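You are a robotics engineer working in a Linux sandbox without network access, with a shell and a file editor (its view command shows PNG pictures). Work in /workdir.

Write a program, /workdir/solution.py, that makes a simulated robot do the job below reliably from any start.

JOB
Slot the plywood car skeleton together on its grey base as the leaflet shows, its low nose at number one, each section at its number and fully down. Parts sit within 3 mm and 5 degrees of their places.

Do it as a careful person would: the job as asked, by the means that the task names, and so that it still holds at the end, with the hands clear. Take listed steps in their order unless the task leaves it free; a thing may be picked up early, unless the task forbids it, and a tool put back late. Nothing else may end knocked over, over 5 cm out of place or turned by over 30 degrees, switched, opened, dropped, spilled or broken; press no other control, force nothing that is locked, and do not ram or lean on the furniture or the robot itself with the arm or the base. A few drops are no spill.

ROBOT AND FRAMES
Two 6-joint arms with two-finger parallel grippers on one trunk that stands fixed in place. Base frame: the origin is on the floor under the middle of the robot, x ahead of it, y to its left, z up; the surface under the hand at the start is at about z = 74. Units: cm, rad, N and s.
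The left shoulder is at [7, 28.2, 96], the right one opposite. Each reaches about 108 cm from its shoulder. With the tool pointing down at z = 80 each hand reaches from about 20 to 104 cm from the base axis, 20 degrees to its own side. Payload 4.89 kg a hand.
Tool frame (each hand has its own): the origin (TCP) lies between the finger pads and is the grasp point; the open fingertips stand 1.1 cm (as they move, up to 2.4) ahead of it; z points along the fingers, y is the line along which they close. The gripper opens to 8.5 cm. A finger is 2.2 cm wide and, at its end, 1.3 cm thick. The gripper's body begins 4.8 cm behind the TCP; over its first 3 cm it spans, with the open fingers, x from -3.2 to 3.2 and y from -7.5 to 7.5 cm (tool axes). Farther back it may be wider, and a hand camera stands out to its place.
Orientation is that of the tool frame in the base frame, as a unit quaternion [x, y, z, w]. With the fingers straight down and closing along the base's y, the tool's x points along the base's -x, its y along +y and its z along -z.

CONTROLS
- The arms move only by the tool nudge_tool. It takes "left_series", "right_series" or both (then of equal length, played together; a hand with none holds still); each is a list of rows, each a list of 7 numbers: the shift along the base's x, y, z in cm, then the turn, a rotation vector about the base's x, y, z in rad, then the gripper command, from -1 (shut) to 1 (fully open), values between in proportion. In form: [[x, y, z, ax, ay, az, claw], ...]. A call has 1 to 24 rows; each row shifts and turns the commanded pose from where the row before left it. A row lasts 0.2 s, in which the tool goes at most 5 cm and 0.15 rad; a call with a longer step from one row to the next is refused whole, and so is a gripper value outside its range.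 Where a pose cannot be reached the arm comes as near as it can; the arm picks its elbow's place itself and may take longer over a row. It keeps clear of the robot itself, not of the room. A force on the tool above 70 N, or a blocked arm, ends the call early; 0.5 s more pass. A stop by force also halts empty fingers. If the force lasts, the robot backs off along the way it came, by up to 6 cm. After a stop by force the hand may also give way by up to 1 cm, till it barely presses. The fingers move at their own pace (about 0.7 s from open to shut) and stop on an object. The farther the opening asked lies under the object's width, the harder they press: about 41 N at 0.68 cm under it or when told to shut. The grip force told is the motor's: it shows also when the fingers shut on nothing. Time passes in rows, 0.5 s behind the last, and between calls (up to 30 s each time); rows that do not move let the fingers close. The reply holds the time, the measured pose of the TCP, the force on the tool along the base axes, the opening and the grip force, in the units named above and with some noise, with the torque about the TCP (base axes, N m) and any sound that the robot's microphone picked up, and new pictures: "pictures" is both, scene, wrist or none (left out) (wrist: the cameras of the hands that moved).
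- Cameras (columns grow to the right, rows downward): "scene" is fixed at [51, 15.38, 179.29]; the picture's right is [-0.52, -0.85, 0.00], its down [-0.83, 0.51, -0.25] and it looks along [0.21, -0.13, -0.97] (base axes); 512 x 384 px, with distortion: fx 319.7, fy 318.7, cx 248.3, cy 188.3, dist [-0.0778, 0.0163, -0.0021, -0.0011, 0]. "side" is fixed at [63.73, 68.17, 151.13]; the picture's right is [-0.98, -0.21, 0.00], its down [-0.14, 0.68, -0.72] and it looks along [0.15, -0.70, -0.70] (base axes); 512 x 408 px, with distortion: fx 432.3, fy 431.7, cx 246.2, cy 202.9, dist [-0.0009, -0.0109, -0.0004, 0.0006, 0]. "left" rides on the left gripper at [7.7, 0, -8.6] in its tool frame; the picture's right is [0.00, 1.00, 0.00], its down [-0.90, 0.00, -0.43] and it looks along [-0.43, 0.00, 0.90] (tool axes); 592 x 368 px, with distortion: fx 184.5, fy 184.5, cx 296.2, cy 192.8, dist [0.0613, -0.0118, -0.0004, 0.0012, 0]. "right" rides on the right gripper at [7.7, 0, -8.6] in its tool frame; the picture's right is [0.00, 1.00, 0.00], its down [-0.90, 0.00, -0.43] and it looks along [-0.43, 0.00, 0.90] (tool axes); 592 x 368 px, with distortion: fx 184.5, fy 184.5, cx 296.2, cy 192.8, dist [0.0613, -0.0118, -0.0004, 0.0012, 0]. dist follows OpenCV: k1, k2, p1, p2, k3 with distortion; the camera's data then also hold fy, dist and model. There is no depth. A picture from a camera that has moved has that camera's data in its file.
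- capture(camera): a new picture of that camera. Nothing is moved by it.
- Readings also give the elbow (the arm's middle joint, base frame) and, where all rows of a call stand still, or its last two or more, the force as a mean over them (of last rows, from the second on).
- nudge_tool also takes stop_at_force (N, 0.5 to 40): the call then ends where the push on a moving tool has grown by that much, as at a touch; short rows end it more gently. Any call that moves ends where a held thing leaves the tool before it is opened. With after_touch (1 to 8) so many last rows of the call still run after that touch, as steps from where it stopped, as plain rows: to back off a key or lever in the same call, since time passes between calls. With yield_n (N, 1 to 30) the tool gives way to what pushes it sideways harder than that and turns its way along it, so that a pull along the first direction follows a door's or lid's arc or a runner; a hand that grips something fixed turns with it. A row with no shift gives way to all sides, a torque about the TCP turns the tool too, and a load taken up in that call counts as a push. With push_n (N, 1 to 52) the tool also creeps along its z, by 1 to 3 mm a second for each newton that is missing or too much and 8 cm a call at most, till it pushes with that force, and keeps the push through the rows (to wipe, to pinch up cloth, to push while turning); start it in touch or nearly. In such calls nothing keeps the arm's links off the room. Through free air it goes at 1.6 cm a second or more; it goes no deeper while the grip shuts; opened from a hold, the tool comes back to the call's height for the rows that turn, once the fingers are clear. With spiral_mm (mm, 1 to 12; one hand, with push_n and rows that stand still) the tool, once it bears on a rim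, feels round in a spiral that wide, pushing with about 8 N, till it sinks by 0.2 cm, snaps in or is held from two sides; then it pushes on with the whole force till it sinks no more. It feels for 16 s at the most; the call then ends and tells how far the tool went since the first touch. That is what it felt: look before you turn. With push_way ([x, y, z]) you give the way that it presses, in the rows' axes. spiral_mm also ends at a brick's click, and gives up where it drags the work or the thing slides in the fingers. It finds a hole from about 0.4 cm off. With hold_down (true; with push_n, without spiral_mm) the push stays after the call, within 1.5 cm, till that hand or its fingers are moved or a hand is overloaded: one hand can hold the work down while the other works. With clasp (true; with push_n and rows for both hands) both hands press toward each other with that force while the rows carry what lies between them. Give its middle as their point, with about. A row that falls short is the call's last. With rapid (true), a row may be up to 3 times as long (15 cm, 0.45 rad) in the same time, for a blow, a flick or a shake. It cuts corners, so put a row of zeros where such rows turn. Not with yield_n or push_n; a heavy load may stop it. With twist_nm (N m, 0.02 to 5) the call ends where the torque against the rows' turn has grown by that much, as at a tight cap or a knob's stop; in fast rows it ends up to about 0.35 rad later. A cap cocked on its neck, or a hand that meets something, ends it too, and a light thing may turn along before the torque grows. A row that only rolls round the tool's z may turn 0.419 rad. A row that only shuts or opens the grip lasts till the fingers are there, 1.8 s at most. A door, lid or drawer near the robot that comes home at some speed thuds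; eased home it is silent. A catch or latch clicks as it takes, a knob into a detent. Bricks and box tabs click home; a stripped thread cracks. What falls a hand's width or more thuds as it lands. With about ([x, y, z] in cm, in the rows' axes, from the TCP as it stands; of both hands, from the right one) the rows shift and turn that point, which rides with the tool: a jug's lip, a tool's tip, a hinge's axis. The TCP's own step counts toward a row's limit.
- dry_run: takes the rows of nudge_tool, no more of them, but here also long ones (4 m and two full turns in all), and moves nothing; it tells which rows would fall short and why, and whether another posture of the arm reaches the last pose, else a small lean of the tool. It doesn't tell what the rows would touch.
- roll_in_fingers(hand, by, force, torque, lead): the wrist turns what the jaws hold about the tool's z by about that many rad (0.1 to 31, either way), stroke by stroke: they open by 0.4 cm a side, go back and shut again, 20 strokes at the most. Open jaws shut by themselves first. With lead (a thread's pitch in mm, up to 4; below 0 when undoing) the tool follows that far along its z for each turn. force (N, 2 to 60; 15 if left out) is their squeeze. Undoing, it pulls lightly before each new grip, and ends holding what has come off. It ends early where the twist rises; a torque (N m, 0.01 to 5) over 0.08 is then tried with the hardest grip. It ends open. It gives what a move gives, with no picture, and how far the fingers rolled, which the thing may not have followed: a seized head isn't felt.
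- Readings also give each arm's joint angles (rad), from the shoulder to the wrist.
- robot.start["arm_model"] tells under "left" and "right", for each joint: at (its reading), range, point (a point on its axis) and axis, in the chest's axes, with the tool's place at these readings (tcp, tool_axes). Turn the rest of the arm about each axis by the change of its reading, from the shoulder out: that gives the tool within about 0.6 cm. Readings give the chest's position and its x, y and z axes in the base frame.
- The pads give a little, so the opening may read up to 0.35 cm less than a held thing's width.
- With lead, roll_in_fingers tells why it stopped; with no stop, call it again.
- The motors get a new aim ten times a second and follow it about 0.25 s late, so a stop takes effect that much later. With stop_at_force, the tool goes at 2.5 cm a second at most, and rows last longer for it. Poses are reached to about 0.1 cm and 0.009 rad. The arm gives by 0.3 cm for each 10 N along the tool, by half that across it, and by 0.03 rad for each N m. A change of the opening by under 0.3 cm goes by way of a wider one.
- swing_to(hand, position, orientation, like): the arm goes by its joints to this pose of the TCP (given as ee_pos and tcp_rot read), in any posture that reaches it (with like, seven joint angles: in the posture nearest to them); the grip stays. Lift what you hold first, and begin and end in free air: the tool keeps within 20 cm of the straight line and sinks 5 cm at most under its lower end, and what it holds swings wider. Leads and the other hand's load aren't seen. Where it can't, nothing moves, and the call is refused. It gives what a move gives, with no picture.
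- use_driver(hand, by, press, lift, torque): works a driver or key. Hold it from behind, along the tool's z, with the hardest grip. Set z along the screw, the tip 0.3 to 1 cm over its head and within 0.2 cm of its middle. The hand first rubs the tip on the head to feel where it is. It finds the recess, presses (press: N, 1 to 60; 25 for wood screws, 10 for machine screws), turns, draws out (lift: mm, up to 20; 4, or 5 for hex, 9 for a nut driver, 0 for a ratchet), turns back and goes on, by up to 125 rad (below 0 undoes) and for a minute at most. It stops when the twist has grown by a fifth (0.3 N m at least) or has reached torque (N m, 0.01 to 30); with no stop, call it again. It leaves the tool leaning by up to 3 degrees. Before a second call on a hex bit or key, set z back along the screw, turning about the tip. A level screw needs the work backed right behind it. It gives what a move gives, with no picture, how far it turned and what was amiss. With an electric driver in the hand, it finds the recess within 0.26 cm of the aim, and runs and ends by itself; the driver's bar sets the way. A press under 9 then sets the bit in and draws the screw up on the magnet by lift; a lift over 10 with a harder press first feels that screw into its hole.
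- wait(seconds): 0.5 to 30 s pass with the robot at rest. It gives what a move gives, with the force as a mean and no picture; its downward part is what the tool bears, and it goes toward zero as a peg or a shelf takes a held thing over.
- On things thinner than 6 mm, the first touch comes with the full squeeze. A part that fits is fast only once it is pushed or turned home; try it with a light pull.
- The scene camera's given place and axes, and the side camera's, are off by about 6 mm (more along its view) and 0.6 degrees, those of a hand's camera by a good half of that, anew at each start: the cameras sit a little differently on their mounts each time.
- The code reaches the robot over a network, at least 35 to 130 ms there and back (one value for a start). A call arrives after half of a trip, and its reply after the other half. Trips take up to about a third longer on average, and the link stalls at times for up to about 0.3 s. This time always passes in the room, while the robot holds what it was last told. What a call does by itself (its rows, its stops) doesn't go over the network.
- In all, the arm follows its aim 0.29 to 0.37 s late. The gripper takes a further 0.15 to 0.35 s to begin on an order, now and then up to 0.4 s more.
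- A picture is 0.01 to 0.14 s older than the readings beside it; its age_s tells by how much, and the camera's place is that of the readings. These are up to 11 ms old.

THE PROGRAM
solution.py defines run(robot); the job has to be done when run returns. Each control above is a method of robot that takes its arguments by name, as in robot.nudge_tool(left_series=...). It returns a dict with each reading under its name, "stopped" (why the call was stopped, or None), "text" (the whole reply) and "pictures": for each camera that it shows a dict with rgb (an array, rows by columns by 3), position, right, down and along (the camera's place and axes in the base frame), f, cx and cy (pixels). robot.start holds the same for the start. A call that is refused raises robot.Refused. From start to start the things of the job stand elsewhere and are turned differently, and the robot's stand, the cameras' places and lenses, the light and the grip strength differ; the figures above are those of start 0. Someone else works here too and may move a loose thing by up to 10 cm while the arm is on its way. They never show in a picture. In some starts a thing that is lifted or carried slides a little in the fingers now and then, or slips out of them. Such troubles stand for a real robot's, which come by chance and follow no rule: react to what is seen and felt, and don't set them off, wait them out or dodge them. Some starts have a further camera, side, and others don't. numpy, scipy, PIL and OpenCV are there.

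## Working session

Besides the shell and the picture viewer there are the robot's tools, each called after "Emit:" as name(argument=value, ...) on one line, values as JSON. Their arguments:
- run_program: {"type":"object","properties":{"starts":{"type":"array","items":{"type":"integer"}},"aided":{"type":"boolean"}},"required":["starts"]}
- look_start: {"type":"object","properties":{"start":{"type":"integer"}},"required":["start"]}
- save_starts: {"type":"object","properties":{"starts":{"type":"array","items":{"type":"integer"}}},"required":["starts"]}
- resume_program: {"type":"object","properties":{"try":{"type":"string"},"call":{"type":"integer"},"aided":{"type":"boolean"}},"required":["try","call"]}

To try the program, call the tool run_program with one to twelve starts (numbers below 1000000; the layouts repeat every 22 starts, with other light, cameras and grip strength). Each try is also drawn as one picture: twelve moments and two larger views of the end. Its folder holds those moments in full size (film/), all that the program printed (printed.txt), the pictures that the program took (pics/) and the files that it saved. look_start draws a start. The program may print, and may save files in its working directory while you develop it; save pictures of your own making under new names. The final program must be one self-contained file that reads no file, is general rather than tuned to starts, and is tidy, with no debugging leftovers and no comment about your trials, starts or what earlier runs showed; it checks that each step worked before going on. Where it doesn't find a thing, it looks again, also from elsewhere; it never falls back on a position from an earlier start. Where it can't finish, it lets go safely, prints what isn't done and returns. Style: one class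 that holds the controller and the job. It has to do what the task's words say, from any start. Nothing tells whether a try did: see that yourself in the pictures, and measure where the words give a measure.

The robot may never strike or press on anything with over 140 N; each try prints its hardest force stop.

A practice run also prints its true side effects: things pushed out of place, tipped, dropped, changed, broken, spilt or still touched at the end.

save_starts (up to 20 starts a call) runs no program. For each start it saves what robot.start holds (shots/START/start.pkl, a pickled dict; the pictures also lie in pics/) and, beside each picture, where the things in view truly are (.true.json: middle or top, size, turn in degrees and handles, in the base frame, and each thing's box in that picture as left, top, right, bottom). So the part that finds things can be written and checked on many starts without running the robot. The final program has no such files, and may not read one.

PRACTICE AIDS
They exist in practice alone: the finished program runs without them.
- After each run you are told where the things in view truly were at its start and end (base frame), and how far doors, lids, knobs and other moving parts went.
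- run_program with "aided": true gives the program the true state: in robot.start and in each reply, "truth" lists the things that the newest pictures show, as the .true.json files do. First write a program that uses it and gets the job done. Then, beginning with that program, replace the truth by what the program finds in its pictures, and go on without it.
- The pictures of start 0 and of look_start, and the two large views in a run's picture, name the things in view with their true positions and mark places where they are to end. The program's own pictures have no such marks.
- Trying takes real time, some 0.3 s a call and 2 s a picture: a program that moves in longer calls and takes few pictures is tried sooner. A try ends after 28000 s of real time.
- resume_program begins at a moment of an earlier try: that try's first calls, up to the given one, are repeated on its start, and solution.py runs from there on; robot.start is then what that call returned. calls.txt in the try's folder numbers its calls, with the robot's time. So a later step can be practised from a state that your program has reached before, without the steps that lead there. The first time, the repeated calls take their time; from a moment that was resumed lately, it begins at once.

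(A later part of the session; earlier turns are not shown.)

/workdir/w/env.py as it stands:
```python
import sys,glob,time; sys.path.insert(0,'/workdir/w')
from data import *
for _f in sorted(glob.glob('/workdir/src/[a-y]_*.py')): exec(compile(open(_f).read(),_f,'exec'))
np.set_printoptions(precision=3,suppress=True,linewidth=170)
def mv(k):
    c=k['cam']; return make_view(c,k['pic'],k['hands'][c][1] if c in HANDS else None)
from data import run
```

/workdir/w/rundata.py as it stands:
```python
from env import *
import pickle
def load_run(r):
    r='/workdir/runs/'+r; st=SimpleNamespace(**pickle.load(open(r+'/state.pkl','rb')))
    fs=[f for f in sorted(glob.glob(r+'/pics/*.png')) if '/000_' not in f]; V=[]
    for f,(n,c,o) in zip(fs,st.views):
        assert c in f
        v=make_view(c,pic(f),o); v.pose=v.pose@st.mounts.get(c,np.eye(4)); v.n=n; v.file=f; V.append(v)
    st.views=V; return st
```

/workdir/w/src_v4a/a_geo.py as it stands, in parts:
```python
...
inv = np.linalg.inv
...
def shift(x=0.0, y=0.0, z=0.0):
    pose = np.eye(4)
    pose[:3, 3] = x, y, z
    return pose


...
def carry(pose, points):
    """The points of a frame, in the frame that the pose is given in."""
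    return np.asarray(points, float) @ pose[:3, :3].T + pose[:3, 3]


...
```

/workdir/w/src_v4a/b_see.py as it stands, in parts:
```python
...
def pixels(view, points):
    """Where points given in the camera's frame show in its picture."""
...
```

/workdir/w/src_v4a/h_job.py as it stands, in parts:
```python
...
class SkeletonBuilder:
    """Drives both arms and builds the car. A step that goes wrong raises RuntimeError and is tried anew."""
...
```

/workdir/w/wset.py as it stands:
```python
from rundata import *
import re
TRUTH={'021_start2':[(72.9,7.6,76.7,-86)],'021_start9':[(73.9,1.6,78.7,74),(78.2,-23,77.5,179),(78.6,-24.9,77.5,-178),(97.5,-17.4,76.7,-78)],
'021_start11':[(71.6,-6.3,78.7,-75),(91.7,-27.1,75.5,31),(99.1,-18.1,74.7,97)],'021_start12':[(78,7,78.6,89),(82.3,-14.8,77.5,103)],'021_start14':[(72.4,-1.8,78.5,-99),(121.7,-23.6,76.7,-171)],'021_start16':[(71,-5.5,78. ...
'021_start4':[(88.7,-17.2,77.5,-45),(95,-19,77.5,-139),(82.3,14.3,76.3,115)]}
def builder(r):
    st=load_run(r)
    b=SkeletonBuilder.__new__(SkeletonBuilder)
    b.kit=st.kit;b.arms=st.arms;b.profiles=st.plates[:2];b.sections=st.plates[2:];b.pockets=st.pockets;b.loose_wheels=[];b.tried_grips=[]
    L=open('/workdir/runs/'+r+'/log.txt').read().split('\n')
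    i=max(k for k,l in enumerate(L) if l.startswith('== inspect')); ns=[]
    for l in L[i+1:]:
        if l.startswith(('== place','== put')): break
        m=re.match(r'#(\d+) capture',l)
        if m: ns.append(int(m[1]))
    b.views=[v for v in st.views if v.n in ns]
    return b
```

```bash
cd /workdir && cat > w/ctx.sh <<'E'
#!/bin/sh
# ctx.sh RUN k before after : context of k-th setback
f=/workdir/runs/$1/log.txt; n=$(grep -n "^!! " $f | sed -n "$2p" | cut -d: -f1); sed -n "$((n-$3)),$((n+$4))p" $f | cut -c1-${5:-200}
E
chmod +x w/ctx.sh; w/ctx.sh 025_start55 1 22 28; echo ------; w/ctx.sh 025_start55 3 10 2; echo -----; w/ctx.sh 025_start59 1 10 2
```

```text
   plan_wheel (1s) cost=2.2 width=5.4 gape=7.2 hand=right index=17 grip [0.   1.78 0.05] [ 0.   -0.87 -0.5 ]
#170 t303 R n3 d[0.   0.   7.75] r0.000 g6.3  -> [-5.5  10.38 15.65] F[-0.6, 0.2, 0.3] T[-0.04, -0.01, 0.01] o6.32 0.0N
#171 t308 R n24 d[ 17.31 -10.11   0.43] r3.071 g7.2  -> [11.77  0.34 15.99] F[-1.0, -0.4, 0.1] T[0.03, 0.02, 0.01] o7.19 0.0N
#172 t313 R n22 d[15.15 -8.87 -0.34] r2.689 g7.2  -> [26.9  -8.4  15.75] F[0.4, 0.5, 0.7] T[-0.04, 0.0, 0.01] o7.19 0.2N
#173 capture right
   fit_wheel  share 0.8 moved [0.01 0.   0.01] [-0.02  0.    0.  ]  at [27.03 -8.58 -1.25] x[0.5, -0.87, 0.01] y[-0.02, 0.0, 1.0] z[-0.87, -0.5, -0.02]
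#174 t318 R n21 d[  0.05  -0.2  -10.21] r0.000 g7.2 {'stop_at_force': 5} -> [26.94 -8.59  5.47] F[0.5, 0.7, -1.0] T[-0.02, 0.01, 0.02] o7.19 0.1N
#175 capture right
   fit_wheel  share 0.9 moved [ 0.01  0.01 -0.04] [-0.02 -0.    0.02]  at [27.07 -8.57 -1.24] x[0.5, -0.87, 0.01] y[-0.02, 0.0, 1.0] z[-0.87, -0.5, -0.02]
#176 t320 R n5 d[ 0.05 -0.   -2.13] r0.000 g7.2 {'stop_at_force': 5} -> [26.97 -8.71  3.3 ] F[-0.5, -0.2, 0.6] T[-0.01, 0.01, -0.03] o7.19 0.0N
#177 t322 R n6 d[ 0.02  0.12 -2.76] r0.000 g7.2 {'stop_at_force': 5} -> [26.97 -8.5   0.54] F[-0.1, 0.0, 0.9] T[0.07, 0.0, -0.03] o7.19 0.0N
#178 t324 R n1 d[0. 0. 0.] r0.000 g0.0  -> [26.96 -8.52  0.55] F[0.19, 0.29, 0.33] T[0.0, 0.0, 0.02] o5.42 40.6N
#179 t326 R n6 d[0.  0.  2.8] r0.000 g0.0 {'stop_at_force': 15} -> [26.98 -8.52  3.34] F[0.8, -0.3, 0.1] T[0.01, 0.02, 0.02] o5.42 40.5N
#180 t332 R n24 d[-22.08   0.6   13.17] r1.808 g0.0  -> [ 4.93 -7.96 16.54] F[-0.8, -0.3, -0.7] T[-0.03, -0.02, -0.01] o5.42 40.6N
#181 t336 R n17 d[-12.09  -2.57 -10.94] r0.992 g0.0  -> [ -7.12 -10.45   5.52] F[0.3, 0.6, -0.1] T[0.03, 0.01, -0.04] o5.42 40.5N
#182 t338 R n4 d[-0.07 -0.05 -1.58] r0.000 g0.0 {'stop_at_force': 5} -> [ -7.22 -10.53   3.98] F[-0.2, -0.1, 0.0] T[0.0, -0.03, -0.04] o5.42 40.2N
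#183 capture right
   fit_wheel  share 1.0 moved [0.   0.01 0.01] [ 4.38 -0.    0.29]  at [ -5.44 -10.52   3.95] x[-0.01, 1.0, -0.0] y[-1.0, -0.01, 0.07] z[0.07, 0.0, 1.0]
#184 t339 R n3 d[ 0.04  0.04 -0.18] r0.070 g0.0  -> [ -7.27 -10.5    3.8 ] F[0.7, 0.4, -0.8] T[-0.01, -0.01, 0.02] o5.42 40.9N
#185 t340 R n3 d[ 0.   0.  -0.3] r0.000 g0.0  -> [ -7.17 -10.47   3.48] F[0.1, 0.04, -0.32] T[0.0, 0.01, 0.02] o5.42 41.2N
#186 t341 R n3 d[ 0.   0.  -0.3] r0.000 g0.0  -> [ -7.19 -10.46   3.44] F[0.11, 0.05, 4.11] T[0.01, -0.11, 0.03] o5.42 40.5N
#187 t343 R n3 d[ 0.   0.  -0.3] r0.000 g0.0  -> [ -7.24 -10.47   3.41] F[-0.97, 0.13, 10.78] T[0.02, -0.26, 0.05] o5.42 40.3N
!! place_wheel RuntimeError('it did not go down')
== place_wheel the near rear wheel
#188 t347 R n15 d[-2.13 10.48  0.89] r0.012 g0.0  -> [-9.39 -0.    3.78] F[0.4, 0.1, 0.1] T[-0.03, -0.02, 0.02] o5.42 40.5N
#189 t348 R n1 d[0.   0.01 0.54] r0.000 g0.0  -> [-9.4  -0.03  4.26] F[-0.8, 0.5, 0.7] T[0.04, 0.03, -0.01] o5.42 41.0N
#190 t348 R n1 d[ 0.01  0.04 -0.44] r0.000 g0.0 {'stop_at_force': 5} -> [-9.27  0.09  3.94] F[-0.5, 0.5, -1.0] T[0.02, 0.0, 0.0] o5.42 40.9N
#191 capture right
   fit_wheel  share 1.0 moved [-0.    0.03 -0.01] [ 0.21 -0.    0.14]  at [-7.51  0.08  4.01] x[0.0, 1.0, 0.01] y[-1.0, 0.0, 0.01] z[0.01, -0.01, 1.0]
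#192 t350 R n2 d[-0.09 -0.08 -0.13] r0.015 g0.0  -> [-9.39  0.01  3.8 ] F[0.5, -0.2, -0.2] T[0.0, 0.0, 0.01] o5.42 41.0N
#193 t351 R n3 d[ 0.   0.  -0.3] r0.000 g0.0  -> [-9.38  0.01  3.5 ] F[-0.21, -0.04, 0.08] T[-0.02, 0.0, -0.01] o5.42 40.8N
#194 t352 R n3 d[ 0.   0.  -0.3] r0.000 g0.0  -> [-9.38  0.01  3.21] F[-0.01, -0.27, -0.02] T[0.0, -0.03, 0.01] o5.42 41.1N
#195 t353 R n3 d[ 0.   0.  -0.3] r0.000 g0.0  -> [-9.38 -0.    2.89] F[0.21, 0.09, 0.02] T[0.0, 0.01, 0.01] o5.42 40.6N
#196 t355 R n3 d[ 0.    0.   -0.28] r0.000 g0.0  -> [-9.39 -0.01  2.67] F[0.02, -0.01, 1.92] T[-0.04, -0.04, 0.0] o5.42 40.6N
#197 t356 R n3 d[ 0.    0.   -0.06] r0.000 g0.0  -> [-9.39 -0.    2.67] F[0.37, -0.15, 2.99] T[-0.01, -0.06, -0.01] o5.42 40.6N
#198 t357 R n3 d[ 0.    0.   -0.06] r0.000 g0.0  -> [-9.4  -0.    2.66] F[0.0, -0.3, 5.0] T[0.03, -0.08, 0.0] o5.42 40.8N
#199 t359 R n1 d[0. 0. 0.] r0.000 g6.3  -> [-9.41 -0.    2.67] F[0.06, -0.1, 0.45] T[0.0, 0.02, -0.02] o6.38 0.1N
#200 t360 R n3 d[0. 0. 4.] r0.000 g6.3  -> [-9.4  -0.01  6.47] F[0.8, -1.0, -0.5] T[0.0, -0.01, 0.0] o6.38 0.0N
#201 capture right
   fit_wheel  share 0.84 moved [-0.17 -0.41  0.03] [ 0.22 -0.   -0.1 ]  at [-7.19 -0.17  2.73] x[0.0, 1.0, 0.01] y[-1.0, 0.0, 0.0] z[0.0, -0.01, 1.0]
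!! place_wheel RuntimeError('it does not sit in its pocket')
== inspect
#202 t362 R n5 d[ 0.    0.   14.03] r0.000 g6.3  -> [-9.5  -0.05 20.6 ] F[0.0, -0.3, 0.0] T[0.01, 0.01, -0.03] o6.38 0.1N
#203 t364 R n5 d[ 0.74  9.05 -3.22] r0.514 g8.5  -> [-8.7   9.01 17.43] F[0.6, -0.4, -0.2] T[-0.02, -0.02, -0.04] o8.49 0.1N
#204 capture right
#205 t366 R n9 d[ 22.39 -19.01   0.97] r0.609 g8.5  -> [13.7  -9.98 18.19] F[0.8, 0.0, -0.4] T[0.04, 0.04, 0.0] o8.49 0.1N
#206 capture right
#207 t371 R n19 d[ 0.35 -3.13 -3.33] r2.270 g8.5  -> [ 14.09 -13.06  14.88] F[0.4, 0.2, 0.1] T[0.01, -0.01, 0.0] o8.49 0.1N
#208 capture right
#209 t376 R n19 d[-13.67 -14.94   7.23] r2.267 g8.5  -> [  0.45 -28.    22.21] F[-0.2, -0.3, -0.6] T[-0.01, 0.0, -0.01] o8.49 0.0N
#210 capture right
------
     base in that view [0.87] [0.02 0.02] -0.07
#273 t506 L n9 d[-0.03  0.02 -3.37] r0.000 g0.0 {'stop_at_force': 5} -> [ 1.02 12.55  9.85] F[-1.1, 0.2, -0.3] T[0.01, -0.03, -0.01] o0.4 37.0N
#274 t508 L n8 d[-0.01  0.05 -2.82] r0.000 g0.0 {'stop_at_force': 5} -> [ 0.99 12.62  7.12] F[-0.7, -0.8, -0.2] T[0.01, 0.06, 0.0] o0.4 36.8N
#275 t510 L n1 d[0. 0. 0.] r0.000 g1.1  -> [ 0.99 12.62  7.12] F[-0.38, 0.28, -0.12] T[-0.02, 0.01, -0.01] o1.09 0.1N
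#276 t511 L n3 d[0. 0. 3.] r0.000 g1.1  -> [ 1.13 12.63 10.16] F[-0.7, -0.4, -0.5] T[0.0, 0.03, -0.01] o1.09 0.1N
#277 capture left
#278 capture right
   fit_plate section 1 share [0.84 0.33] moved [-0.35 -0.07  0.2 ] [-0.41  1.69  0.07] misfit 0.36 at [ 0.65 12.53  1.4 ] x[1.0, 0.0, -0.03] y[-0.0, 1.0, -0.01] z[0.03, 0.01, 1.0]
   fit_plate section 1 share [0.84 0.3 ] moved [-0.57 -0.08 -0.64] [-0.4   3.41  0.1 ] misfit 0.79 at [ 0.43 12.52  1.46] x[1.0, 0.0, -0.06] y[-0.0, 1.0, -0.01] z[0.06, 0.01, 1.0]
   fit_plate section 1 share [0.55 0.22] moved [1.76 0.16 0.28] [1.25 1.45 1.21] misfit 1.86 at [ 2.76 12.76  3.28] x[1.0, 0.02, -0.03] y[-0.02, 1.0, 0.02] z[0.03, -0.02, 1.0]
!! place_plate RuntimeError('it does not sit in its place')
== find_plate section 1
#279 t516 R n20 d[-21.14 -32.57   5.52] r1.751 g8.5  -> [-19.97 -36.41  26.07] F[0.2, 0.2, 0.4] T[0.0, 0.01, -0.01] o8.5 0.0N
-----
     base in that view [0.92] [ 0.02 -0.  ] -0.24
#231 t436 L n9 d[-0.   -0.02 -3.5 ] r0.000 g0.0 {'stop_at_force': 5} -> [ 0.82 12.68  9.87] F[1.1, -0.8, 1.5] T[0.0, -0.03, 0.01] o0.4 37.6N
#232 t438 L n8 d[ 0.05 -0.11 -2.8 ] r0.000 g0.0 {'stop_at_force': 5} -> [ 0.9  12.53  7.1 ] F[-1.9, -0.3, 1.3] T[0.02, 0.08, 0.03] o0.4 38.0N
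#233 t440 L n1 d[0. 0. 0.] r0.000 g1.1  -> [ 0.9  12.53  7.1 ] F[-0.01, 0.15, 0.04] T[-0.03, 0.04, 0.02] o1.09 0.0N
#234 t441 L n3 d[0. 0. 3.] r0.000 g1.1  -> [ 0.91 12.6  10.1 ] F[0.1, 0.3, 0.3] T[-0.02, -0.03, 0.01] o1.09 0.1N
#235 capture left
#236 capture right
   fit_plate section 1 share [0.86 0.43] moved [ 0.13 -0.19  0.16] [-0.91 -0.71 -0.23] misfit 0.24 at [ 1.13 12.41  1.36] x[1.0, -0.0, 0.01] y[0.0, 1.0, -0.02] z[-0.01, 0.02, 1.0]
   fit_plate section 1 share [0.85 0.49] moved [ 0.16 -0.22 -0.69] [-1.2  -0.75 -0.19] misfit 0.72 at [ 1.16 12.38  1.41] x[1.0, -0.0, 0.01] y[0.0, 1.0, -0.02] z[-0.01, 0.02, 1.0]
   fit_plate section 1 share [0.74 0.31] moved [ 1.19 -0.17  0.34] [-0.45 -1.94  0.06] misfit 1.17 at [ 2.19 12.43  3.34] x[1.0, 0.0, 0.03] y[-0.0, 1.0, -0.01] z[-0.03, 0.01, 1.0]
!! place_plate RuntimeError('it does not sit in its place')
== find_plate section 1
#237 t446 R n20 d[-21.16 -32.61   5.68] r1.751 g8.5  -> [-20.23 -36.51  26.13] F[-0.3, -1.0, -0.2] T[0.01, 0.03, 0.0] o8.52 0.1N
```

```bash
cd /workdir && w/ctx.sh 025_start58 1 6 200 | grep -v -E "^#[0-9]+ (t|capture)" | head -70; w/ctx.sh 025_start58 1 6 0
```

```text
!! place_wheel RuntimeError('it slipped out of the fingers')
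== inspect
   fit_base  share 1.0 moved [-0.02 -0.01  0.  ] [ 0.    0.   -0.06]  at 
   fit_plate the far side profile share [0.59 0.74 0.7  0.72 0.   0.49 0.71 0.79 0.61] moved [-0.03  0.1   0.  ] [0.07 0.1  0.12] misfit 0.09 at [ 3.9  -0.03  0.  ] x[-0.0, 1.0, -0.0] y[-1.0, -0.0, 0.
   fit_plate the far side profile share [0.58 0.74 0.69 0.72 0.   0.49 0.7  0.79 0.61] moved [-0.03  0.1  -0.9 ] [0.07 0.11 0.12] misfit 0.90 at [ 3.9  -0.03  0.  ] x[-0.0, 1.0, -0.0] y[-1.0, -0.0, 0.
   fit_plate the far side profile share [0.34 0.61 0.68 0.51 0.   0.48 0.63 0.47 0.4 ] moved [ 0.14  0.08 -1.53] [ 0.16 -1.11  0.01] misfit 1.56 at [3.92 0.14 0.27] x[-0.0, 1.0, 0.02] y[-1.0, -0.0, 0.
   fit_plate the near side profile share [0.66 0.51 0.14 0.75 0.   0.52 0.47 0.23 0.67] moved [0.02 0.06 0.08] [-0.17  0.17  0.15] misfit 0.12 at [-2.06  0.02  0.08] x[-0.0, 1.0, -0.0] y[-1.0, -0.0, -
   fit_plate the near side profile share [0.66 0.51 0.14 0.75 0.   0.52 0.47 0.24 0.68] moved [ 0.02  0.06 -0.82] [-0.18  0.17  0.16] misfit 0.82 at [-2.06  0.02  0.08] x[-0.0, 1.0, -0.0] y[-1.0, -0.0
   fit_plate the near side profile share [0.25 0.29 0.11 0.5  0.   0.32 0.08 0.04 0.26] moved [ 0.18 -0.15 -0.1 ] [-3.16  0.13 -0.29] misfit 0.33 at [-1.85  0.18  1.7 ] x[0.01, 1.0, -0.0] y[-1.0, 0.01
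== find_wheels
   fit_wheel  share 0.76 moved [0.08 0.03 0.06] [-0.02  0.    0.25]  at [ 7.37 10.58  2.76] x[-0.0, 1.0, -0.0] y[-1.0, -0.0, -0.0] z[-0.0, -0.0, 1.0]
   fit_wheel  share 0.81 moved [0.09 0.01 0.04] [-0.71  0.   -0.12]  at [  7.39 -10.41   2.74] x[0.0, 1.0, 0.0] y[-1.0, 0.0, -0.01] z[-0.01, 0.0, 1.0]
   fit_wheel  share 1.0 moved [-0.   -0.01 -0.02] [0.46 0.   0.43]  at [ 30.57 -12.76   0.78] x[0.77, 0.64, 0.0] y[-0.64, 0.77, -0.01] z[-0.0, 0.0, 1.0]
   fit_wheel  share 0.99 moved [0.18 0.17 0.08] [-0.29  0.   10.04]  at [ 30.57 -12.76   0.78] x[0.77, 0.64, -0.0] y[-0.64, 0.77, -0.01] z[-0.0, 0.0, 1.0]
   fit_wheel  share 0.6 moved [ 1.06  0.06 -0.22] [-1.81  0.    5.93]  at [ 29.89 -13.41   0.48] x[0.81, 0.59, -0.0] y[-0.59, 0.81, -0.03] z[-0.02, 0.03, 1.0]
== find_wheels
   fit_wheel  share 0.92 moved [0.08 0.02 0.08] [ 0.03 -0.    0.07]  at [ 7.38 10.58  2.78] x[-0.0, 1.0, 0.0] y[-1.0, -0.0, 0.0] z[0.0, 0.0, 1.0]
   fit_wheel  share 0.81 moved [0.09 0.01 0.05] [-0.77  0.   -0.07]  at [  7.39 -10.41   2.75] x[0.0, 1.0, 0.0] y[-1.0, 0.0, -0.01] z[-0.01, 0.0, 1.0]
   fit_wheel  share 1.0 moved [-0.   -0.01  0.  ] [-0.14 -0.    0.04]  at [ 30.57 -12.76   0.78] x[0.76, 0.64, 0.0] y[-0.64, 0.76, -0.01] z[-0.01, 0.01, 1.0]
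   fit_wheel  share 1.0 moved [-0.13 -0.24  0.09] [-0.43  0.   -4.88]  at [ 30.57 -12.76   0.79] x[0.76, 0.64, 0.0] y[-0.64, 0.76, -0.01] z[-0.01, 0.01, 1.0]
== place_wheel the near front wheel
   plan_wheel (1s) cost=1.9 width=5.4 gape=7.2 hand=right index=5 grip [-0.    0.38  1.03] [ 0.   -0.34 -0.94]
   fit_wheel  share 0.78 moved [-0.03 -0.03  0.01] [-0.04  0.   -0.24]  at [ 30.57 -12.81   0.78] x[0.72, 0.6, 0.34] y[-0.64, 0.77, -0.01] z[-0.27, -0.21, 0.94]
   fit_wheel  share 0.94 moved [ 0.    0.05 -0.01] [ 0.26  0.   -0.04]  at [ 30.55 -12.77   0.78] x[0.72, 0.6, 0.34] y[-0.64, 0.77, -0.0] z[-0.26, -0.22, 0.94]
   fit_wheel  share 0.97 moved [-0.   -0.01 -0.12] [-0.68 -0.    0.1 ]  at [-5.53 10.52  3.76] x[0.0, 1.0, -0.0] y[-1.0, 0.0, -0.01] z[-0.01, 0.0, 1.0]
   fit_wheel  share 0.85 moved [ 0.1   0.06 -0.  ] [-0.18  0.   -0.13]  at [-5.46 10.6   2.7 ] x[0.0, 1.0, 0.0] y[-1.0, 0.0, -0.0] z[-0.0, 0.0, 1.0]
== place_wheel the near rear wheel
   plan_wheel None (0s)
!! place_wheel RuntimeError('no wheel was found within reach')
== inspect
   fit_base  share 1.0 moved [0.02 0.01 0.  ] [ 0.    0.   -0.03]  at 
   fit_plate the far side profile share [0.6  0.75 0.67 0.7  0.   0.58 0.68 0.8  0.56] moved [0.   0.14 0.01] [ 0.15 -0.04  0.11] misfit 0.12 at [3.86 0.   0.01] x[-0.0, 1.0, 0.0] y[-1.0, -0.0, 0.0] z
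   fit_plate the far side profile share [0.59 0.75 0.67 0.7  0.   0.58 0.68 0.79 0.57] moved [ 0.    0.14 -0.89] [ 0.16 -0.04  0.11] misfit 0.90 at [3.86 0.   0.01] x[-0.0, 1.0, 0.0] y[-1.0, -0.0, 0.0
   fit_plate the far side profile share [0.32 0.6  0.42 0.42 0.   0.52 0.62 0.37 0.35] moved [ 0.19  0.11 -1.27] [ 0.31 -1.49 -0.02] misfit 1.30 at [3.89 0.19 0.53] x[0.0, 1.0, 0.03] y[-1.0, 0.0, 0.01
   fit_plate the near side profile share [0.59 0.49 0.19 0.68 0.   0.58 0.53 0.19 0.68] moved [0.01 0.09 0.09] [-0.18  0.16  0.21] misfit 0.15 at [-2.09  0.01  0.09] x[-0.0, 1.0, -0.0] y[-1.0, -0.0, -
   fit_plate the near side profile share [0.58 0.49 0.19 0.69 0.   0.59 0.52 0.18 0.67] moved [ 0.01  0.1  -0.81] [-0.18  0.15  0.21] misfit 0.81 at [-2.1   0.01  0.09] x[-0.0, 1.0, -0.0] y[-1.0, -0.0
   fit_plate the near side profile share [0.25 0.45 0.09 0.39 0.   0.38 0.46 0.03 0.24] moved [ 0.25 -0.4   0.05] [-5.11 -0.63 -0.05] misfit 0.39 at [-1.6   0.25  1.85] x[0.0, 1.0, 0.01] y[-1.0, 0.0, 
== find_wheels
   fit_wheel  share 0.75 moved [0.06 0.06 0.07] [-0.09  0.    0.42]  at [ 7.34 10.56  2.77] x[-0.01, 1.0, -0.0] y[-1.0, -0.01, -0.0] z[-0.0, -0.0, 1.0]
   fit_wheel  share 0.77 moved [0.12 0.02 0.05] [-0.35 -0.   -0.28]  at [  7.38 -10.38   2.75] x[0.0, 1.0, 0.0] y[-1.0, 0.0, -0.01] z[-0.01, 0.0, 1.0]
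   fit_wheel  share 0.86 moved [0.04 0.1  0.06] [ 0.18 -0.   -0.12]  at [-5.5  10.54  2.76] x[0.0, 1.0, -0.0] y[-1.0, 0.0, 0.0] z[0.0, -0.0, 1.0]
   fit_wheel  share 0.85 moved [ 0.04 -0.5   0.06] [ 0.29  0.   -0.15]  at [-5.5  10.54  2.76] x[0.0, 1.0, -0.0] y[-1.0, 0.0, 0.0] z[0.0, -0.0, 1.0]
   fit_wheel  share 0.75 moved [0.06 0.66 0.07] [-0.17  0.    0.44]  at [ 7.34 10.56  2.77] x[-0.01, 1.0, -0.0] y[-1.0, -0.01, -0.0] z[-0.0, -0.0, 1.0]
== find_wheels
   fit_wheel  share 0.9 moved [0.06 0.06 0.09] [ 0.08 -0.    0.36]  at [ 7.34 10.56  2.79] x[-0.01, 1.0, 0.0] y[-1.0, -0.01, 0.0] z[0.0, 0.0, 1.0]
   fit_wheel  share 0.79 moved [0.12 0.03 0.04] [-0.41  0.   -0.14]  at [  7.37 -10.38   2.74] x[0.0, 1.0, 0.0] y[-1.0, 0.0, -0.01] z[-0.01, 0.0, 1.0]
   fit_wheel  share 0.8 moved [0.06 0.07 0.01] [ 0.97  0.   -0.52]  at [-5.47 10.56  2.71] x[0.01, 1.0, -0.0] y[-1.0, 0.01, 0.02] z[0.02, -0.0, 1.0]
   fit_wheel  share 0.89 moved [0.06 0.65 0.1 ] [ 0.06 -0.    0.35]  at [ 7.35 10.56  2.8 ] x[-0.01, 1.0, 0.0] y[-1.0, -0.01, 0.0] z[0.0, 0.0, 1.0]
== place_wheel the near rear wheel
   plan_wheel None (0s)
!! place_wheel RuntimeError('no wheel was found within reach')
== inspect
   fit_base  share 1.0 moved [-0.02 -0.    0.  ] [0.   0.   0.06]  at 
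   fit_plate the far side profile share [0.63 0.7  0.71 0.72 0.   0.54 0.65 0.74 0.59] moved [-0.01  0.11 -0.  ] [ 0.16 -0.06  0.01] misfit 0.10 at [ 3.89 -0.01 -0.  ] x[-0.0, 1.0, 0.0] y[-1.0, -0.0, 
   fit_plate the far side profile share [0.63 0.7  0.7  0.71 0.   0.54 0.64 0.74 0.59] moved [-0.01  0.11 -0.9 ] [ 0.16 -0.06  0.01] misfit 0.91 at [ 3.89 -0.01 -0.  ] x[-0.0, 1.0, 0.0] y[-1.0, -0.0, 
   fit_plate the far side profile share [0.35 0.52 0.43 0.29 0.   0.52 0.48 0.29 0.35] moved [ 0.12  0.07 -1.03] [ 0.46 -0.98 -0.2 ] misfit 1.05 at [3.93 0.12 0.77] x[0.0, 1.0, 0.02] y[-1.0, 0.0, 0.01
   fit_plate the near side profile share [0.65 0.47 0.19 0.67 0.   0.56 0.41 0.18 0.66] moved [0.01 0.07 0.08] [-0.21  0.21  0.15] misfit 0.13 at [-2.07  0.01  0.08] x[-0.0, 1.0, -0.0] y[-1.0, -0.0, -
   fit_plate the near side profile share [0.64 0.48 0.19 0.67 0.   0.56 0.41 0.18 0.66] moved [ 0.01  0.07 -0.82] [-0.22  0.2   0.15] misfit 0.82 at [-2.07  0.01  0.08] x[-0.0, 1.0, -0.0] y[-1.0, -0.0
   fit_plate the near side profile share [0.28 0.2  0.1  0.5  0.   0.34 0.22 0.04 0.23] moved [ 0.21 -0.27 -0.03] [-3.86 -0.31 -0.41] misfit 0.33 at [-1.73  0.21  1.77] x[0.01, 1.0, 0.01] y[-1.0, 0.01
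== find_wheels
   fit_wheel  share 0.72 moved [ 0.07 -0.    0.06] [-0.35 -0.   -0.11]  at [ 7.4  10.57  2.76] x[0.0, 1.0, 0.0] y[-1.0, 0.0, -0.01] z[-0.01, 0.0, 1.0]
   fit_wheel  share 0.79 moved [ 0.09 -0.    0.03] [-0.5  0.  -0.5]  at [  7.4  -10.41   2.73] x[0.01, 1.0, 0.0] y[-1.0, 0.01, -0.01] z[-0.01, 0.0, 1.0]
   fit_wheel  share 0.85 moved [0.06 0.07 0.02] [ 0.16  0.   -0.01]  at [-5.47 10.56  2.72] x[0.0, 1.0, -0.0] y[-1.0, 0.0, 0.0] z[0.0, -0.0, 1.0]
   fit_wheel  share 0.85 moved [ 0.06 -0.53  0.02] [ 0.2  -0.   -0.01]  at [-5.47 10.56  2.72] x[0.0, 1.0, -0.0] y[-1.0, 0.0, 0.0] z[0.0, -0.0, 1.0]
== find_wheels
   fit_wheel  share 0.88 moved [ 0.06 -0.01  0.08] [-0.06 -0.   -0.1 ]  at [ 7.41 10.56  2.78] x[0.0, 1.0, 0.0] y[-1.0, 0.0, -0.0] z[-0.0, 0.0, 1.0]
   fit_wheel  share 0.83 moved [0.09 0.   0.03] [-0.53  0.   -0.36]  at [  7.4  -10.41   2.73] x[0.01, 1.0, 0.0] y[-1.0, 0.01, -0.01] z[-0.01, 0.0, 1.0]
   fit_wheel  share 0.82 moved [ 0.09  0.02 -0.04] [ 1.03 -0.    0.06]  at [-5.42 10.59  2.66] x[-0.0, 1.0, 0.0] y[-1.0, -0.0, 0.02] z[0.02, 0.0, 1.0]
   fit_wheel  share 0.8 moved [ 0.09 -0.57 -0.04] [1.29 0.   0.07]  at [-5.43 10.59  2.66] x[-0.0, 1.0, 0.0] y[-1.0, -0.0, 0.02] z[0.02, 0.0, 1.0]
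   fit_wheel  share 0.89 moved [0.07 0.58 0.09] [-0.67 -0.   -0.13]  at [ 7.42 10.57  2.79] x[0.0, 1.0, 0.0] y[-1.0, 0.0, -0.01] z[-0.01, 0.0, 1.0]
#159 t308 R n6 d[ 0.03  0.01 -2.75] r0.000 g7.2 {'stop_at_force': 5} -> [ 30.56 -22.72   1.82] F[-0.7, -0.1, -0.2] T[-0.01, 0.01, -0.02] o7.26 0.0N
#160 t310 R n1 d[0. 0. 0.] r0.000 g0.0  -> [ 30.55 -22.71   1.85] F[0.13, 0.09, 1.45] T[0.01, -0.01, -0.02] o5.35 34.7N
#161 t312 R n6 d[0.  0.  2.8] r0.000 g0.0 {'stop_at_force': 15} -> [ 30.56 -22.76   4.61] F[-0.6, 0.3, -0.6] T[0.03, 0.01, -0.04] o5.35 35.5N
#162 t318 R n24 d[-31.7  -0.1   2.2] r1.231 g0.0  -> [ -1.1  -22.86   6.7 ] F[-0.3, 0.6, -0.4] T[0.0, 0.0, 0.01] o5.35 33.9N
#163 t320 R n22 d[-4.41 33.26 -0.19] r0.282 g0.0  -> [-5.54 -9.16  9.94] F[0.4, -0.3, -0.4] T[0.0, -0.03, 0.02] o0.0 27.9N stopped in row 12 (right hand): the held thing left the tool; the commanded p
#164 t323 R n1 d[0 0 0] r0.000 g4.2 {'seconds': 1.5} -> [-5.51 -9.28  9.94] F[-0.05, 0.05, -0.02] T[0.01, -0.02, 0.0] o0.0 28.3N
!! place_wheel RuntimeError('it slipped out of the fingers')
```

```bash
cd /workdir && grep -n -E "^(==|!!)|plan_wheel|fit_wheel" runs/025_start58/log.txt | grep -v -E "7\.[34][0-9]? +-?10\.|-5\.[345][0-9]? +10\." | sed -n 25,80p | cut -c1-190; w/ctx.sh 025_start58 5 0 75 | grep -E "^#" | cut -c1-150
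```

```text
180:   fit_wheel  share 0.99 moved [ 0.01 -0.   -0.  ] [ 0.   -0.   -0.13]  at [-12.22  -3.77   0.72] x[-0.03, 1.0, 0.0] y[-1.0, -0.03, 0.01] z[0.01, 0.0, 1.0]
183:   fit_wheel  share 0.86 moved [0.02 0.02 0.  ] [ 0.16  0.   -0.  ]  at [-12.24  -3.75   0.73] x[-0.03, 1.0, 0.0] y[-1.0, -0.03, 0.01] z[0.01, 0.0, 1.0]
193:   fit_wheel  share 0.86 moved [0.   0.15 0.02] [-0.11  0.   -0.08]  at [ 7.5  10.48  3.99] x[-0.01, -1.0, -0.01] y[1.0, -0.01, 0.0] z[-0.0, -0.01, 1.0]
203:== place_wheel the far rear wheel
204:   plan_wheel (2s) cost=1.9 width=5.4 gape=7.2 hand=right index=5 grip [-0.    0.38  1.03] [ 0.   -0.34 -0.94]
208:   fit_wheel  share 0.77 moved [ 0.01  0.07 -0.  ] [0.08 0.   0.3 ]  at [ -1.98 -33.82   0.75] x[0.58, 0.82, -0.0] y[-0.82, 0.58, -0.0] z[-0.0, 0.0, 1.0]
211:   fit_wheel  share 0.85 moved [-0.01 -0.   -0.  ] [-0.07  0.   -0.11]  at [ -1.98 -33.83   0.75] x[0.58, 0.82, -0.0] y[-0.82, 0.58, -0.0] z[-0.0, 0.0, 1.0]
220:   fit_wheel  share 0.94 moved [-0.    0.13 -0.07] [-0.96  0.    0.19]  at [  7.5  -10.47   3.81] x[0.01, -1.0, -0.0] y[1.0, 0.01, -0.02] z[0.02, -0.0, 1.0]
230:== place_wheel the near front wheel
231:   plan_wheel (2s) cost=1.1 width=5.4 gape=7.2 hand=right index=9 grip [-0.  -0.   1.1] [ 0.  0. -1.]
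235:   fit_wheel  share 0.92 moved [-0.04 -0.01  0.01] [-0.09 -0.   -0.56]  at [ 30.9  -22.72   0.78] x[0.94, 0.08, 0.34] y[-0.09, 1.0, 0.0] z[-0.34, -0.03, 0.94]
238:   fit_wheel  share 1.0 moved [-0.01 -0.02  0.  ] [-0.2   0.    0.06]  at [ 30.89 -22.74   0.78] x[0.94, 0.08, 0.34] y[-0.09, 1.0, -0.0] z[-0.34, -0.03, 0.94]
246:!! place_wheel RuntimeError('it slipped out of the fingers')
247:== inspect
276:== find_wheels
279:   fit_wheel  share 1.0 moved [-0.   -0.01 -0.02] [0.46 0.   0.43]  at [ 30.57 -12.76   0.78] x[0.77, 0.64, 0.0] y[-0.64, 0.77, -0.01] z[-0.0, 0.0, 1.0]
280:   fit_wheel  share 0.99 moved [0.18 0.17 0.08] [-0.29  0.   10.04]  at [ 30.57 -12.76   0.78] x[0.77, 0.64, -0.0] y[-0.64, 0.77, -0.01] z[-0.0, 0.0, 1.0]
281:   fit_wheel  share 0.6 moved [ 1.06  0.06 -0.22] [-1.81  0.    5.93]  at [ 29.89 -13.41   0.48] x[0.81, 0.59, -0.0] y[-0.59, 0.81, -0.03] z[-0.02, 0.03, 1.0]
291:== find_wheels
294:   fit_wheel  share 1.0 moved [-0.   -0.01  0.  ] [-0.14 -0.    0.04]  at [ 30.57 -12.76   0.78] x[0.76, 0.64, 0.0] y[-0.64, 0.76, -0.01] z[-0.01, 0.01, 1.0]
295:   fit_wheel  share 1.0 moved [-0.13 -0.24  0.09] [-0.43  0.   -4.88]  at [ 30.57 -12.76   0.79] x[0.76, 0.64, 0.0] y[-0.64, 0.76, -0.01] z[-0.01, 0.01, 1.0]
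296:== place_wheel the near front wheel
297:   plan_wheel (1s) cost=1.9 width=5.4 gape=7.2 hand=right index=5 grip [-0.    0.38  1.03] [ 0.   -0.34 -0.94]
300:   fit_wheel  share 0.78 moved [-0.03 -0.03  0.01] [-0.04  0.   -0.24]  at [ 30.57 -12.81   0.78] x[0.72, 0.6, 0.34] y[-0.64, 0.77, -0.01] z[-0.27, -0.21, 0.94]
303:   fit_wheel  share 0.94 moved [ 0.    0.05 -0.01] [ 0.26  0.   -0.04]  at [ 30.55 -12.77   0.78] x[0.72, 0.6, 0.34] y[-0.64, 0.77, -0.0] z[-0.26, -0.22, 0.94]
322:== place_wheel the near rear wheel
323:   plan_wheel None (0s)
324:!! place_wheel RuntimeError('no wheel was found within reach')
325:== inspect
354:== find_wheels
369:== find_wheels
374:== place_wheel the near rear wheel
375:   plan_wheel None (0s)
376:!! place_wheel RuntimeError('no wheel was found within reach')
377:== inspect
404:== find_wheels
418:== find_wheels
424:== place_wheel the near rear wheel
425:   plan_wheel None (0s)
426:!! place_wheel RuntimeError('no wheel was found within reach')
427:== inspect
454:== find_wheels
468:== find_wheels
473:== place_wheel the near rear wheel
474:   plan_wheel None (0s)
475:!! place_wheel RuntimeError('no wheel was found within reach')
476:== inspect
503:== find_wheels
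508:   fit_wheel  share 0.88 moved [0.37 0.2  0.06] [25.02 -0.    8.48]  at [ -4.09 -16.09   2.76] x[0.12, 0.99, 0.03] y[-0.9, 0.09, 0.42] z[0.42, -0.08, 0.91]
509:== place_wheel the near rear wheel
510:   plan_wheel (2s) cost=2.7 width=5.4 gape=7.2 hand=right index=19 grip [-0.    0.71  0.84] [ 0.   -0.64 -0.77]
514:   fit_wheel  share 1.0 moved [-0.01  0.03 -0.01] [ 0.27 -0.   -0.76]  at [ -4.13 -16.1    2.77] x[0.13, 0.99, 0.03] y[-0.9, 0.11, 0.43] z[0.42, -0.08, 0.9]
518:   fit_wheel  share 0.85 moved [ 0.02  0.02 -0.  ] [ 0.19 -0.    0.21]  at [ -4.14 -16.08   2.77] x[0.13, 0.99, 0.03] y[-0.9, 0.1, 0.43] z[0.42, -0.08, 0.9]
526:   fit_wheel  share 0.91 moved [ 0.01 -0.02 -0.28] [-1.12 -0.   -0.23]  at [ -5.33 -10.5    3.82] x[0.01, 1.0, 0.0] y[-1.0, 0.01, -0.01] z[-0.01, -0.0, 1.0]
536:   fit_wheel  share 0.83 moved [0.05 0.05 0.01] [ 0.03 -0.    0.41]  at [ -5.45 -10.45   2.71] x[-0.01, 1.0, 0.0] y[-1.0, -0.01, 0.0] z[0.0, 0.0, 1.0]
537:== inspect
#301 t646 R n11 d[-32.8   18.06  -3.45] r0.438 g8.5  -> [-8.57  8.94 17.41] F[-0.2, -0.4, 0.0] T[0.02, -0.01, 0.01] o8.55 0.1N
#302 capture right
#303 t649 R n9 d[ 22.28 -18.92   0.99] r0.614 g8.5  -> [13.7  -9.92 18.43] F[-0.7, 0.5, -0.8] T[-0.03, 0.03, -0.03] o8.55 0.0N
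#304 capture right
#305 t654 R n19 d[ 0.36 -3.18 -3.57] r2.266 g8.5  -> [ 13.87 -12.94  14.89] F[1.2, 0.6, 0.5] T[0.0, 0.0, -0.02] o8.55 0.1N
#306 capture right
#307 t659 R n19 d[-13.43 -15.07   7.21] r2.271 g8.5  -> [  0.46 -28.05  22.04] F[0.6, 0.3, 0.4] T[0.0, -0.01, 0.0] o8.55 0.0N
#308 capture right
#309 t661 R n6 d[15.71  2.07  0.51] r0.259 g8.5  -> [ 16.26 -26.16  22.42] F[0.3, -0.3, -1.4] T[0.03, 0.06, 0.0] o8.55 0.0N
#310 capture right
#311 t665 R n17 d[ -8.25 -11.67   0.13] r1.571 g8.5  -> [  7.99 -37.76  22.81] F[0.3, -1.1, -0.3] T[0.0, 0.02, -0.01] o8.55 0.1N
#312 capture right
#313 t669 R n16 d[-28.12   1.23   3.19] r1.600 g8.5  -> [-20.32 -36.45  25.87] F[-0.7, 0.0, 0.6] T[0.03, 0.02, 0.0] o8.55 0.0N
#314 t673 L n15 d[ 33.04 -45.2   -7.58] r0.005 g8.5  -> [12.93 10.29 18.44] F[0.2, 0.2, -0.1] T[-0.03, 0.02, 0.0] o8.54 0.1N
#315 capture left
#316 t678 L n19 d[ 1.12  2.82 -3.58] r2.269 g8.5  -> [14.41 13.14 14.82] F[0.2, -0.3, -0.3] T[0.03, -0.01, 0.0] o8.54 0.0N
#317 capture left
#318 t683 L n23 d[-23.15 -22.17   2.55] r2.315 g8.5  -> [-8.74 -9.03 17.44] F[-0.5, 1.2, -0.6] T[0.02, -0.02, 0.01] o8.54 0.0N
#319 capture left
#320 t694 L n17 d[-11.36  64.52   8.56] r0.612 g8.5  -> [-19.97  55.6   26.13] F[0.4, 1.1, 1.1] T[0.02, -0.02, 0.01] o8.54 0.1N
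#321 t696 R n8 d[ 15.95  20.37 -10.18] r0.291 g7.2  -> [ -4.23 -15.86  15.86] F[0.1, 0.0, -0.1] T[0.0, 0.01, 0.0] o7.26 0.0N
#322 capture right
#323 t698 R n2 d[-0.18 -0.24 -0.18] r0.022 g7.2  -> [ -4.42 -16.18  15.58] F[0.4, 0.0, 0.0] T[0.0, 0.0, -0.02] o7.26 0.0N
#324 t701 R n14 d[ 0.01  0.08 -6.75] r0.000 g7.2 {'stop_at_force': 5} -> [ -4.4  -16.11   8.83] F[-0.4, 0.2, -1.2] T[0.01, 0.01, 0.01] o7.26 0.1N
#325 capture right
#326 t703 R n5 d[-0.03  0.04 -2.2 ] r0.000 g7.2 {'stop_at_force': 5} -> [ -4.52 -16.07   6.68] F[-0.6, 0.3, -0.5] T[0.01, -0.02, -0.03] o7.26 0.0N
#327 t705 R n6 d[ 0.09  0.01 -2.85] r0.000 g7.2 {'stop_at_force': 5} -> [ -4.46 -15.98   3.8 ] F[-0.1, 0.5, 0.5] T[0.05, 0.01, -0.04] o7.26 0.2N
#328 t707 R n1 d[0. 0. 0.] r0.000 g0.0  -> [ -4.44 -15.98   3.78] F[0.03, -0.21, 0.17] T[0.02, 0.02, -0.03] o5.33 34.6N
#329 t709 R n6 d[0.  0.  2.8] r0.000 g0.0 {'stop_at_force': 15} -> [ -4.41 -16.17   6.69] F[-0.4, 0.7, 0.4] T[-0.02, -0.03, -0.01] o5.33 34.5N
#330 t713 R n16 d[-1.71  5.66 -0.42] r0.456 g0.0  -> [ -6.14 -10.35   6.05] F[-0.5, 0.0, -0.5] T[-0.03, 0.03, -0.01] o5.33 34.6N
#331 t715 R n3 d[ 0.03 -0.15 -1.37] r0.000 g0.0 {'stop_at_force': 5} -> [ -6.05 -10.51   4.87] F[0.6, -0.3, -0.5] T[-0.01, 0.0, 0.0] o5.33 34.5N
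#332 capture right
#333 t716 R n2 d[-0.06 -0.    0.09] r0.017 g0.0  -> [ -6.13 -10.61   4.99] F[-0.3, -1.0, -0.3] T[-0.03, 0.01, 0.01] o5.33 33.8N
#334 t717 R n1 d[ 0.02  0.1  -0.03] r0.000 g0.0  -> [ -6.2  -10.49   4.96] F[0.4, -0.9, 0.5] T[0.01, 0.0, -0.02] o5.33 34.7N
#335 t718 R n3 d[ 0.   0.  -0.3] r0.000 g0.0  -> [ -6.17 -10.38   4.58] F[0.02, 0.36, -0.15] T[0.01, 0.05, 0.02] o5.33 34.5N
#336 t720 R n3 d[ 0.   0.  -0.3] r0.000 g0.0  -> [ -6.17 -10.39   4.49] F[-3.38, 0.04, 5.11] T[-0.01, 0.06, 0.03] o5.33 34.1N
#337 t721 R n3 d[-0.12  0.   -0.3 ] r0.000 g0.0  -> [ -6.25 -10.48   3.95] F[-0.37, -0.03, -0.09] T[-0.03, 0.0, -0.02] o5.33 34.7N
#338 t722 R n3 d[ 0.    0.   -0.19] r0.000 g0.0  -> [ -6.24 -10.42   3.79] F[-0.14, -0.2, 0.55] T[0.03, 0.0, -0.01] o5.33 34.6N
#339 t724 R n1 d[0. 0. 0.] r0.000 g6.3  -> [ -6.24 -10.41   3.78] F[0.2, -0.23, 0.52] T[0.01, 0.04, -0.01] o6.34 0.1N
#340 t725 R n3 d[0. 0. 4.] r0.000 g6.3  -> [ -6.26 -10.4    7.75] F[-0.1, -0.2, 0.3] T[-0.02, 0.0, -0.01] o6.34 0.1N
#341 capture right
#342 t727 R n3 d[0.   0.   8.14] r0.000 g6.3  -> [ -6.1  -10.36  16.05] F[0.0, 0.6, 0.4] T[0.01, 0.03, 0.03] o6.34 0.0N
#343 t729 R n6 d[-2.7  19.36  1.32] r0.073 g8.5  -> [-8.62  9.   17.28] F[-0.9, -0.2, -0.9] T[0.01, -0.01, 0.01] o8.51 0.1N
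#344 capture right
#345 t732 R n9 d[ 22.36 -18.96   1.12] r0.612 g8.5  -> [ 13.34 -10.32  18.37] F[0.1, 0.5, -0.1] T[0.04, 0.02, 0.0] o8.51 0.0N
#346 capture right
#347 t736 R n19 d[ 0.72 -2.78 -3.51] r2.270 g8.5  -> [ 14.09 -12.75  14.79] F[-0.3, -0.7, -0.2] T[0.01, -0.01, 0.02] o8.51 0.0N
#348 capture right
#349 t741 R n19 d[-34.21 -23.8   11.21] r2.273 g8.5  -> [-20.11 -36.47  26.06] F[-0.8, 0.0, 0.0] T[0.02, -0.03, 0.0] o8.51 0.1N
#350 t745 L n15 d[ 33.22 -45.28  -7.74] r0.005 g8.5  -> [13.2  10.1  18.21] F[0.4, 1.0, 0.8] T[-0.02, 0.0, -0.01] o8.54 0.1N
#351 capture left
#352 t750 L n19 d[ 0.84  3.   -3.35] r2.266 g8.5  -> [14.02 13.26 14.79] F[0.1, -0.4, 0.2] T[0.03, -0.01, -0.01] o8.54 0.1N
#353 capture left
#354 t755 L n23 d[-22.73 -22.3    2.58] r2.311 g8.5  -> [-8.75 -8.85 17.32] F[0.0, 0.1, -0.3] T[0.0, -0.03, 0.0] o8.54 0.0N
```

```bash
cd /workdir/w && cat t_w6.py | head -40; cat > t_w7.py <<'E'
from rundata import *
import re
def inspections(r):
    st=load_run(r)
    b=SkeletonBuilder.__new__(SkeletonBuilder)
    b.kit=st.kit;b.arms=st.arms;b.profiles=st.plates[:2];b.sections=st.plates[2:];b.pockets=st.pockets;b.loose_wheels=[];b.tried_grips=[]
    L=open('/workdir/runs/'+r+'/log.txt').read().split('\n'); out=[]
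    for i in [k for k,l in enumerate(L) if l.startswith('== inspect')]:
        ns=[]
        for l in L[i+1:]:
            if l.startswith(('== place','== put','== insp','== find_plate')): break
            m=re.match(r'#(\d+) capture',l)
            if m: ns.append(int(m[1]))
        out.append([v for v in st.views if v.n in ns])
    return b,out
if __name__=='__main__':
    b,I=inspections('025_start58')
    for s in b.sections: s.pose=b.kit@s.home
    V=I[2]; W=b.kit@shift(-4.13,-16.1,2.77)
    ims=[]
    for v in V:
        p=pixels(v,carry(inv(v.pose),W[:3,3])); x,y=p.astype(int)
        if 0<=x<592 and 0<=y<368:
            im=cv2.getRectSubPix(v.image,(90,90),(float(p[0]),float(p[1]))); ims.append(cv2.resize(im,None,fx=3,fy=3,interpolation=cv2.INTER_CUBIC))
    while len(ims)%5: ims.append(0*ims[0])
    cv2.imwrite('a.png',np.vstack([np.hstack(ims[i:i+5]) for i in range(0,len(ims),5)])[:,:,::-1])
E
python3 t_w7.py
```

```text
from wset import *
import copy
for r in sorted(glob.glob('/workdir/runs/018_*'))+sorted(glob.glob('/workdir/runs/021_*'))[::2]:
    r=r.split('/')[-1]; st=load_run(r); b=SkeletonBuilder.__new__(SkeletonBuilder)
    b.kit=st.kit;b.arms=st.arms;b.profiles=st.plates[:2];b.sections=st.plates[2:];b.pockets=st.pockets;b.loose_wheels=[]
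    for p in st.plates: p.pose=st.kit@p.home; p.resting=True
    for p in b.pockets: p.placed=False
    V=b.screened(st.views[1:17]); t=time.time(); sp=spot_wheels(V,b.kit); t1=time.time()-t
    F=[fit_wheel(V,g,1.0,.5,.08) for g in sp]
    print(r,len(sp),f'{t1:.1f}s {time.time()-t:.1f}s',[(i,round(float(s),2),carry(inv(b.kit),p[:3,3]).round().tolist()[:2]) for i,(p,s) in enumerate(F) if s>.6])[ WARN:0@2.121] global loadsave.cpp:1063 imwrite_ Unsupported depth image for selected encoder is fallbacked to CV_8U.
```

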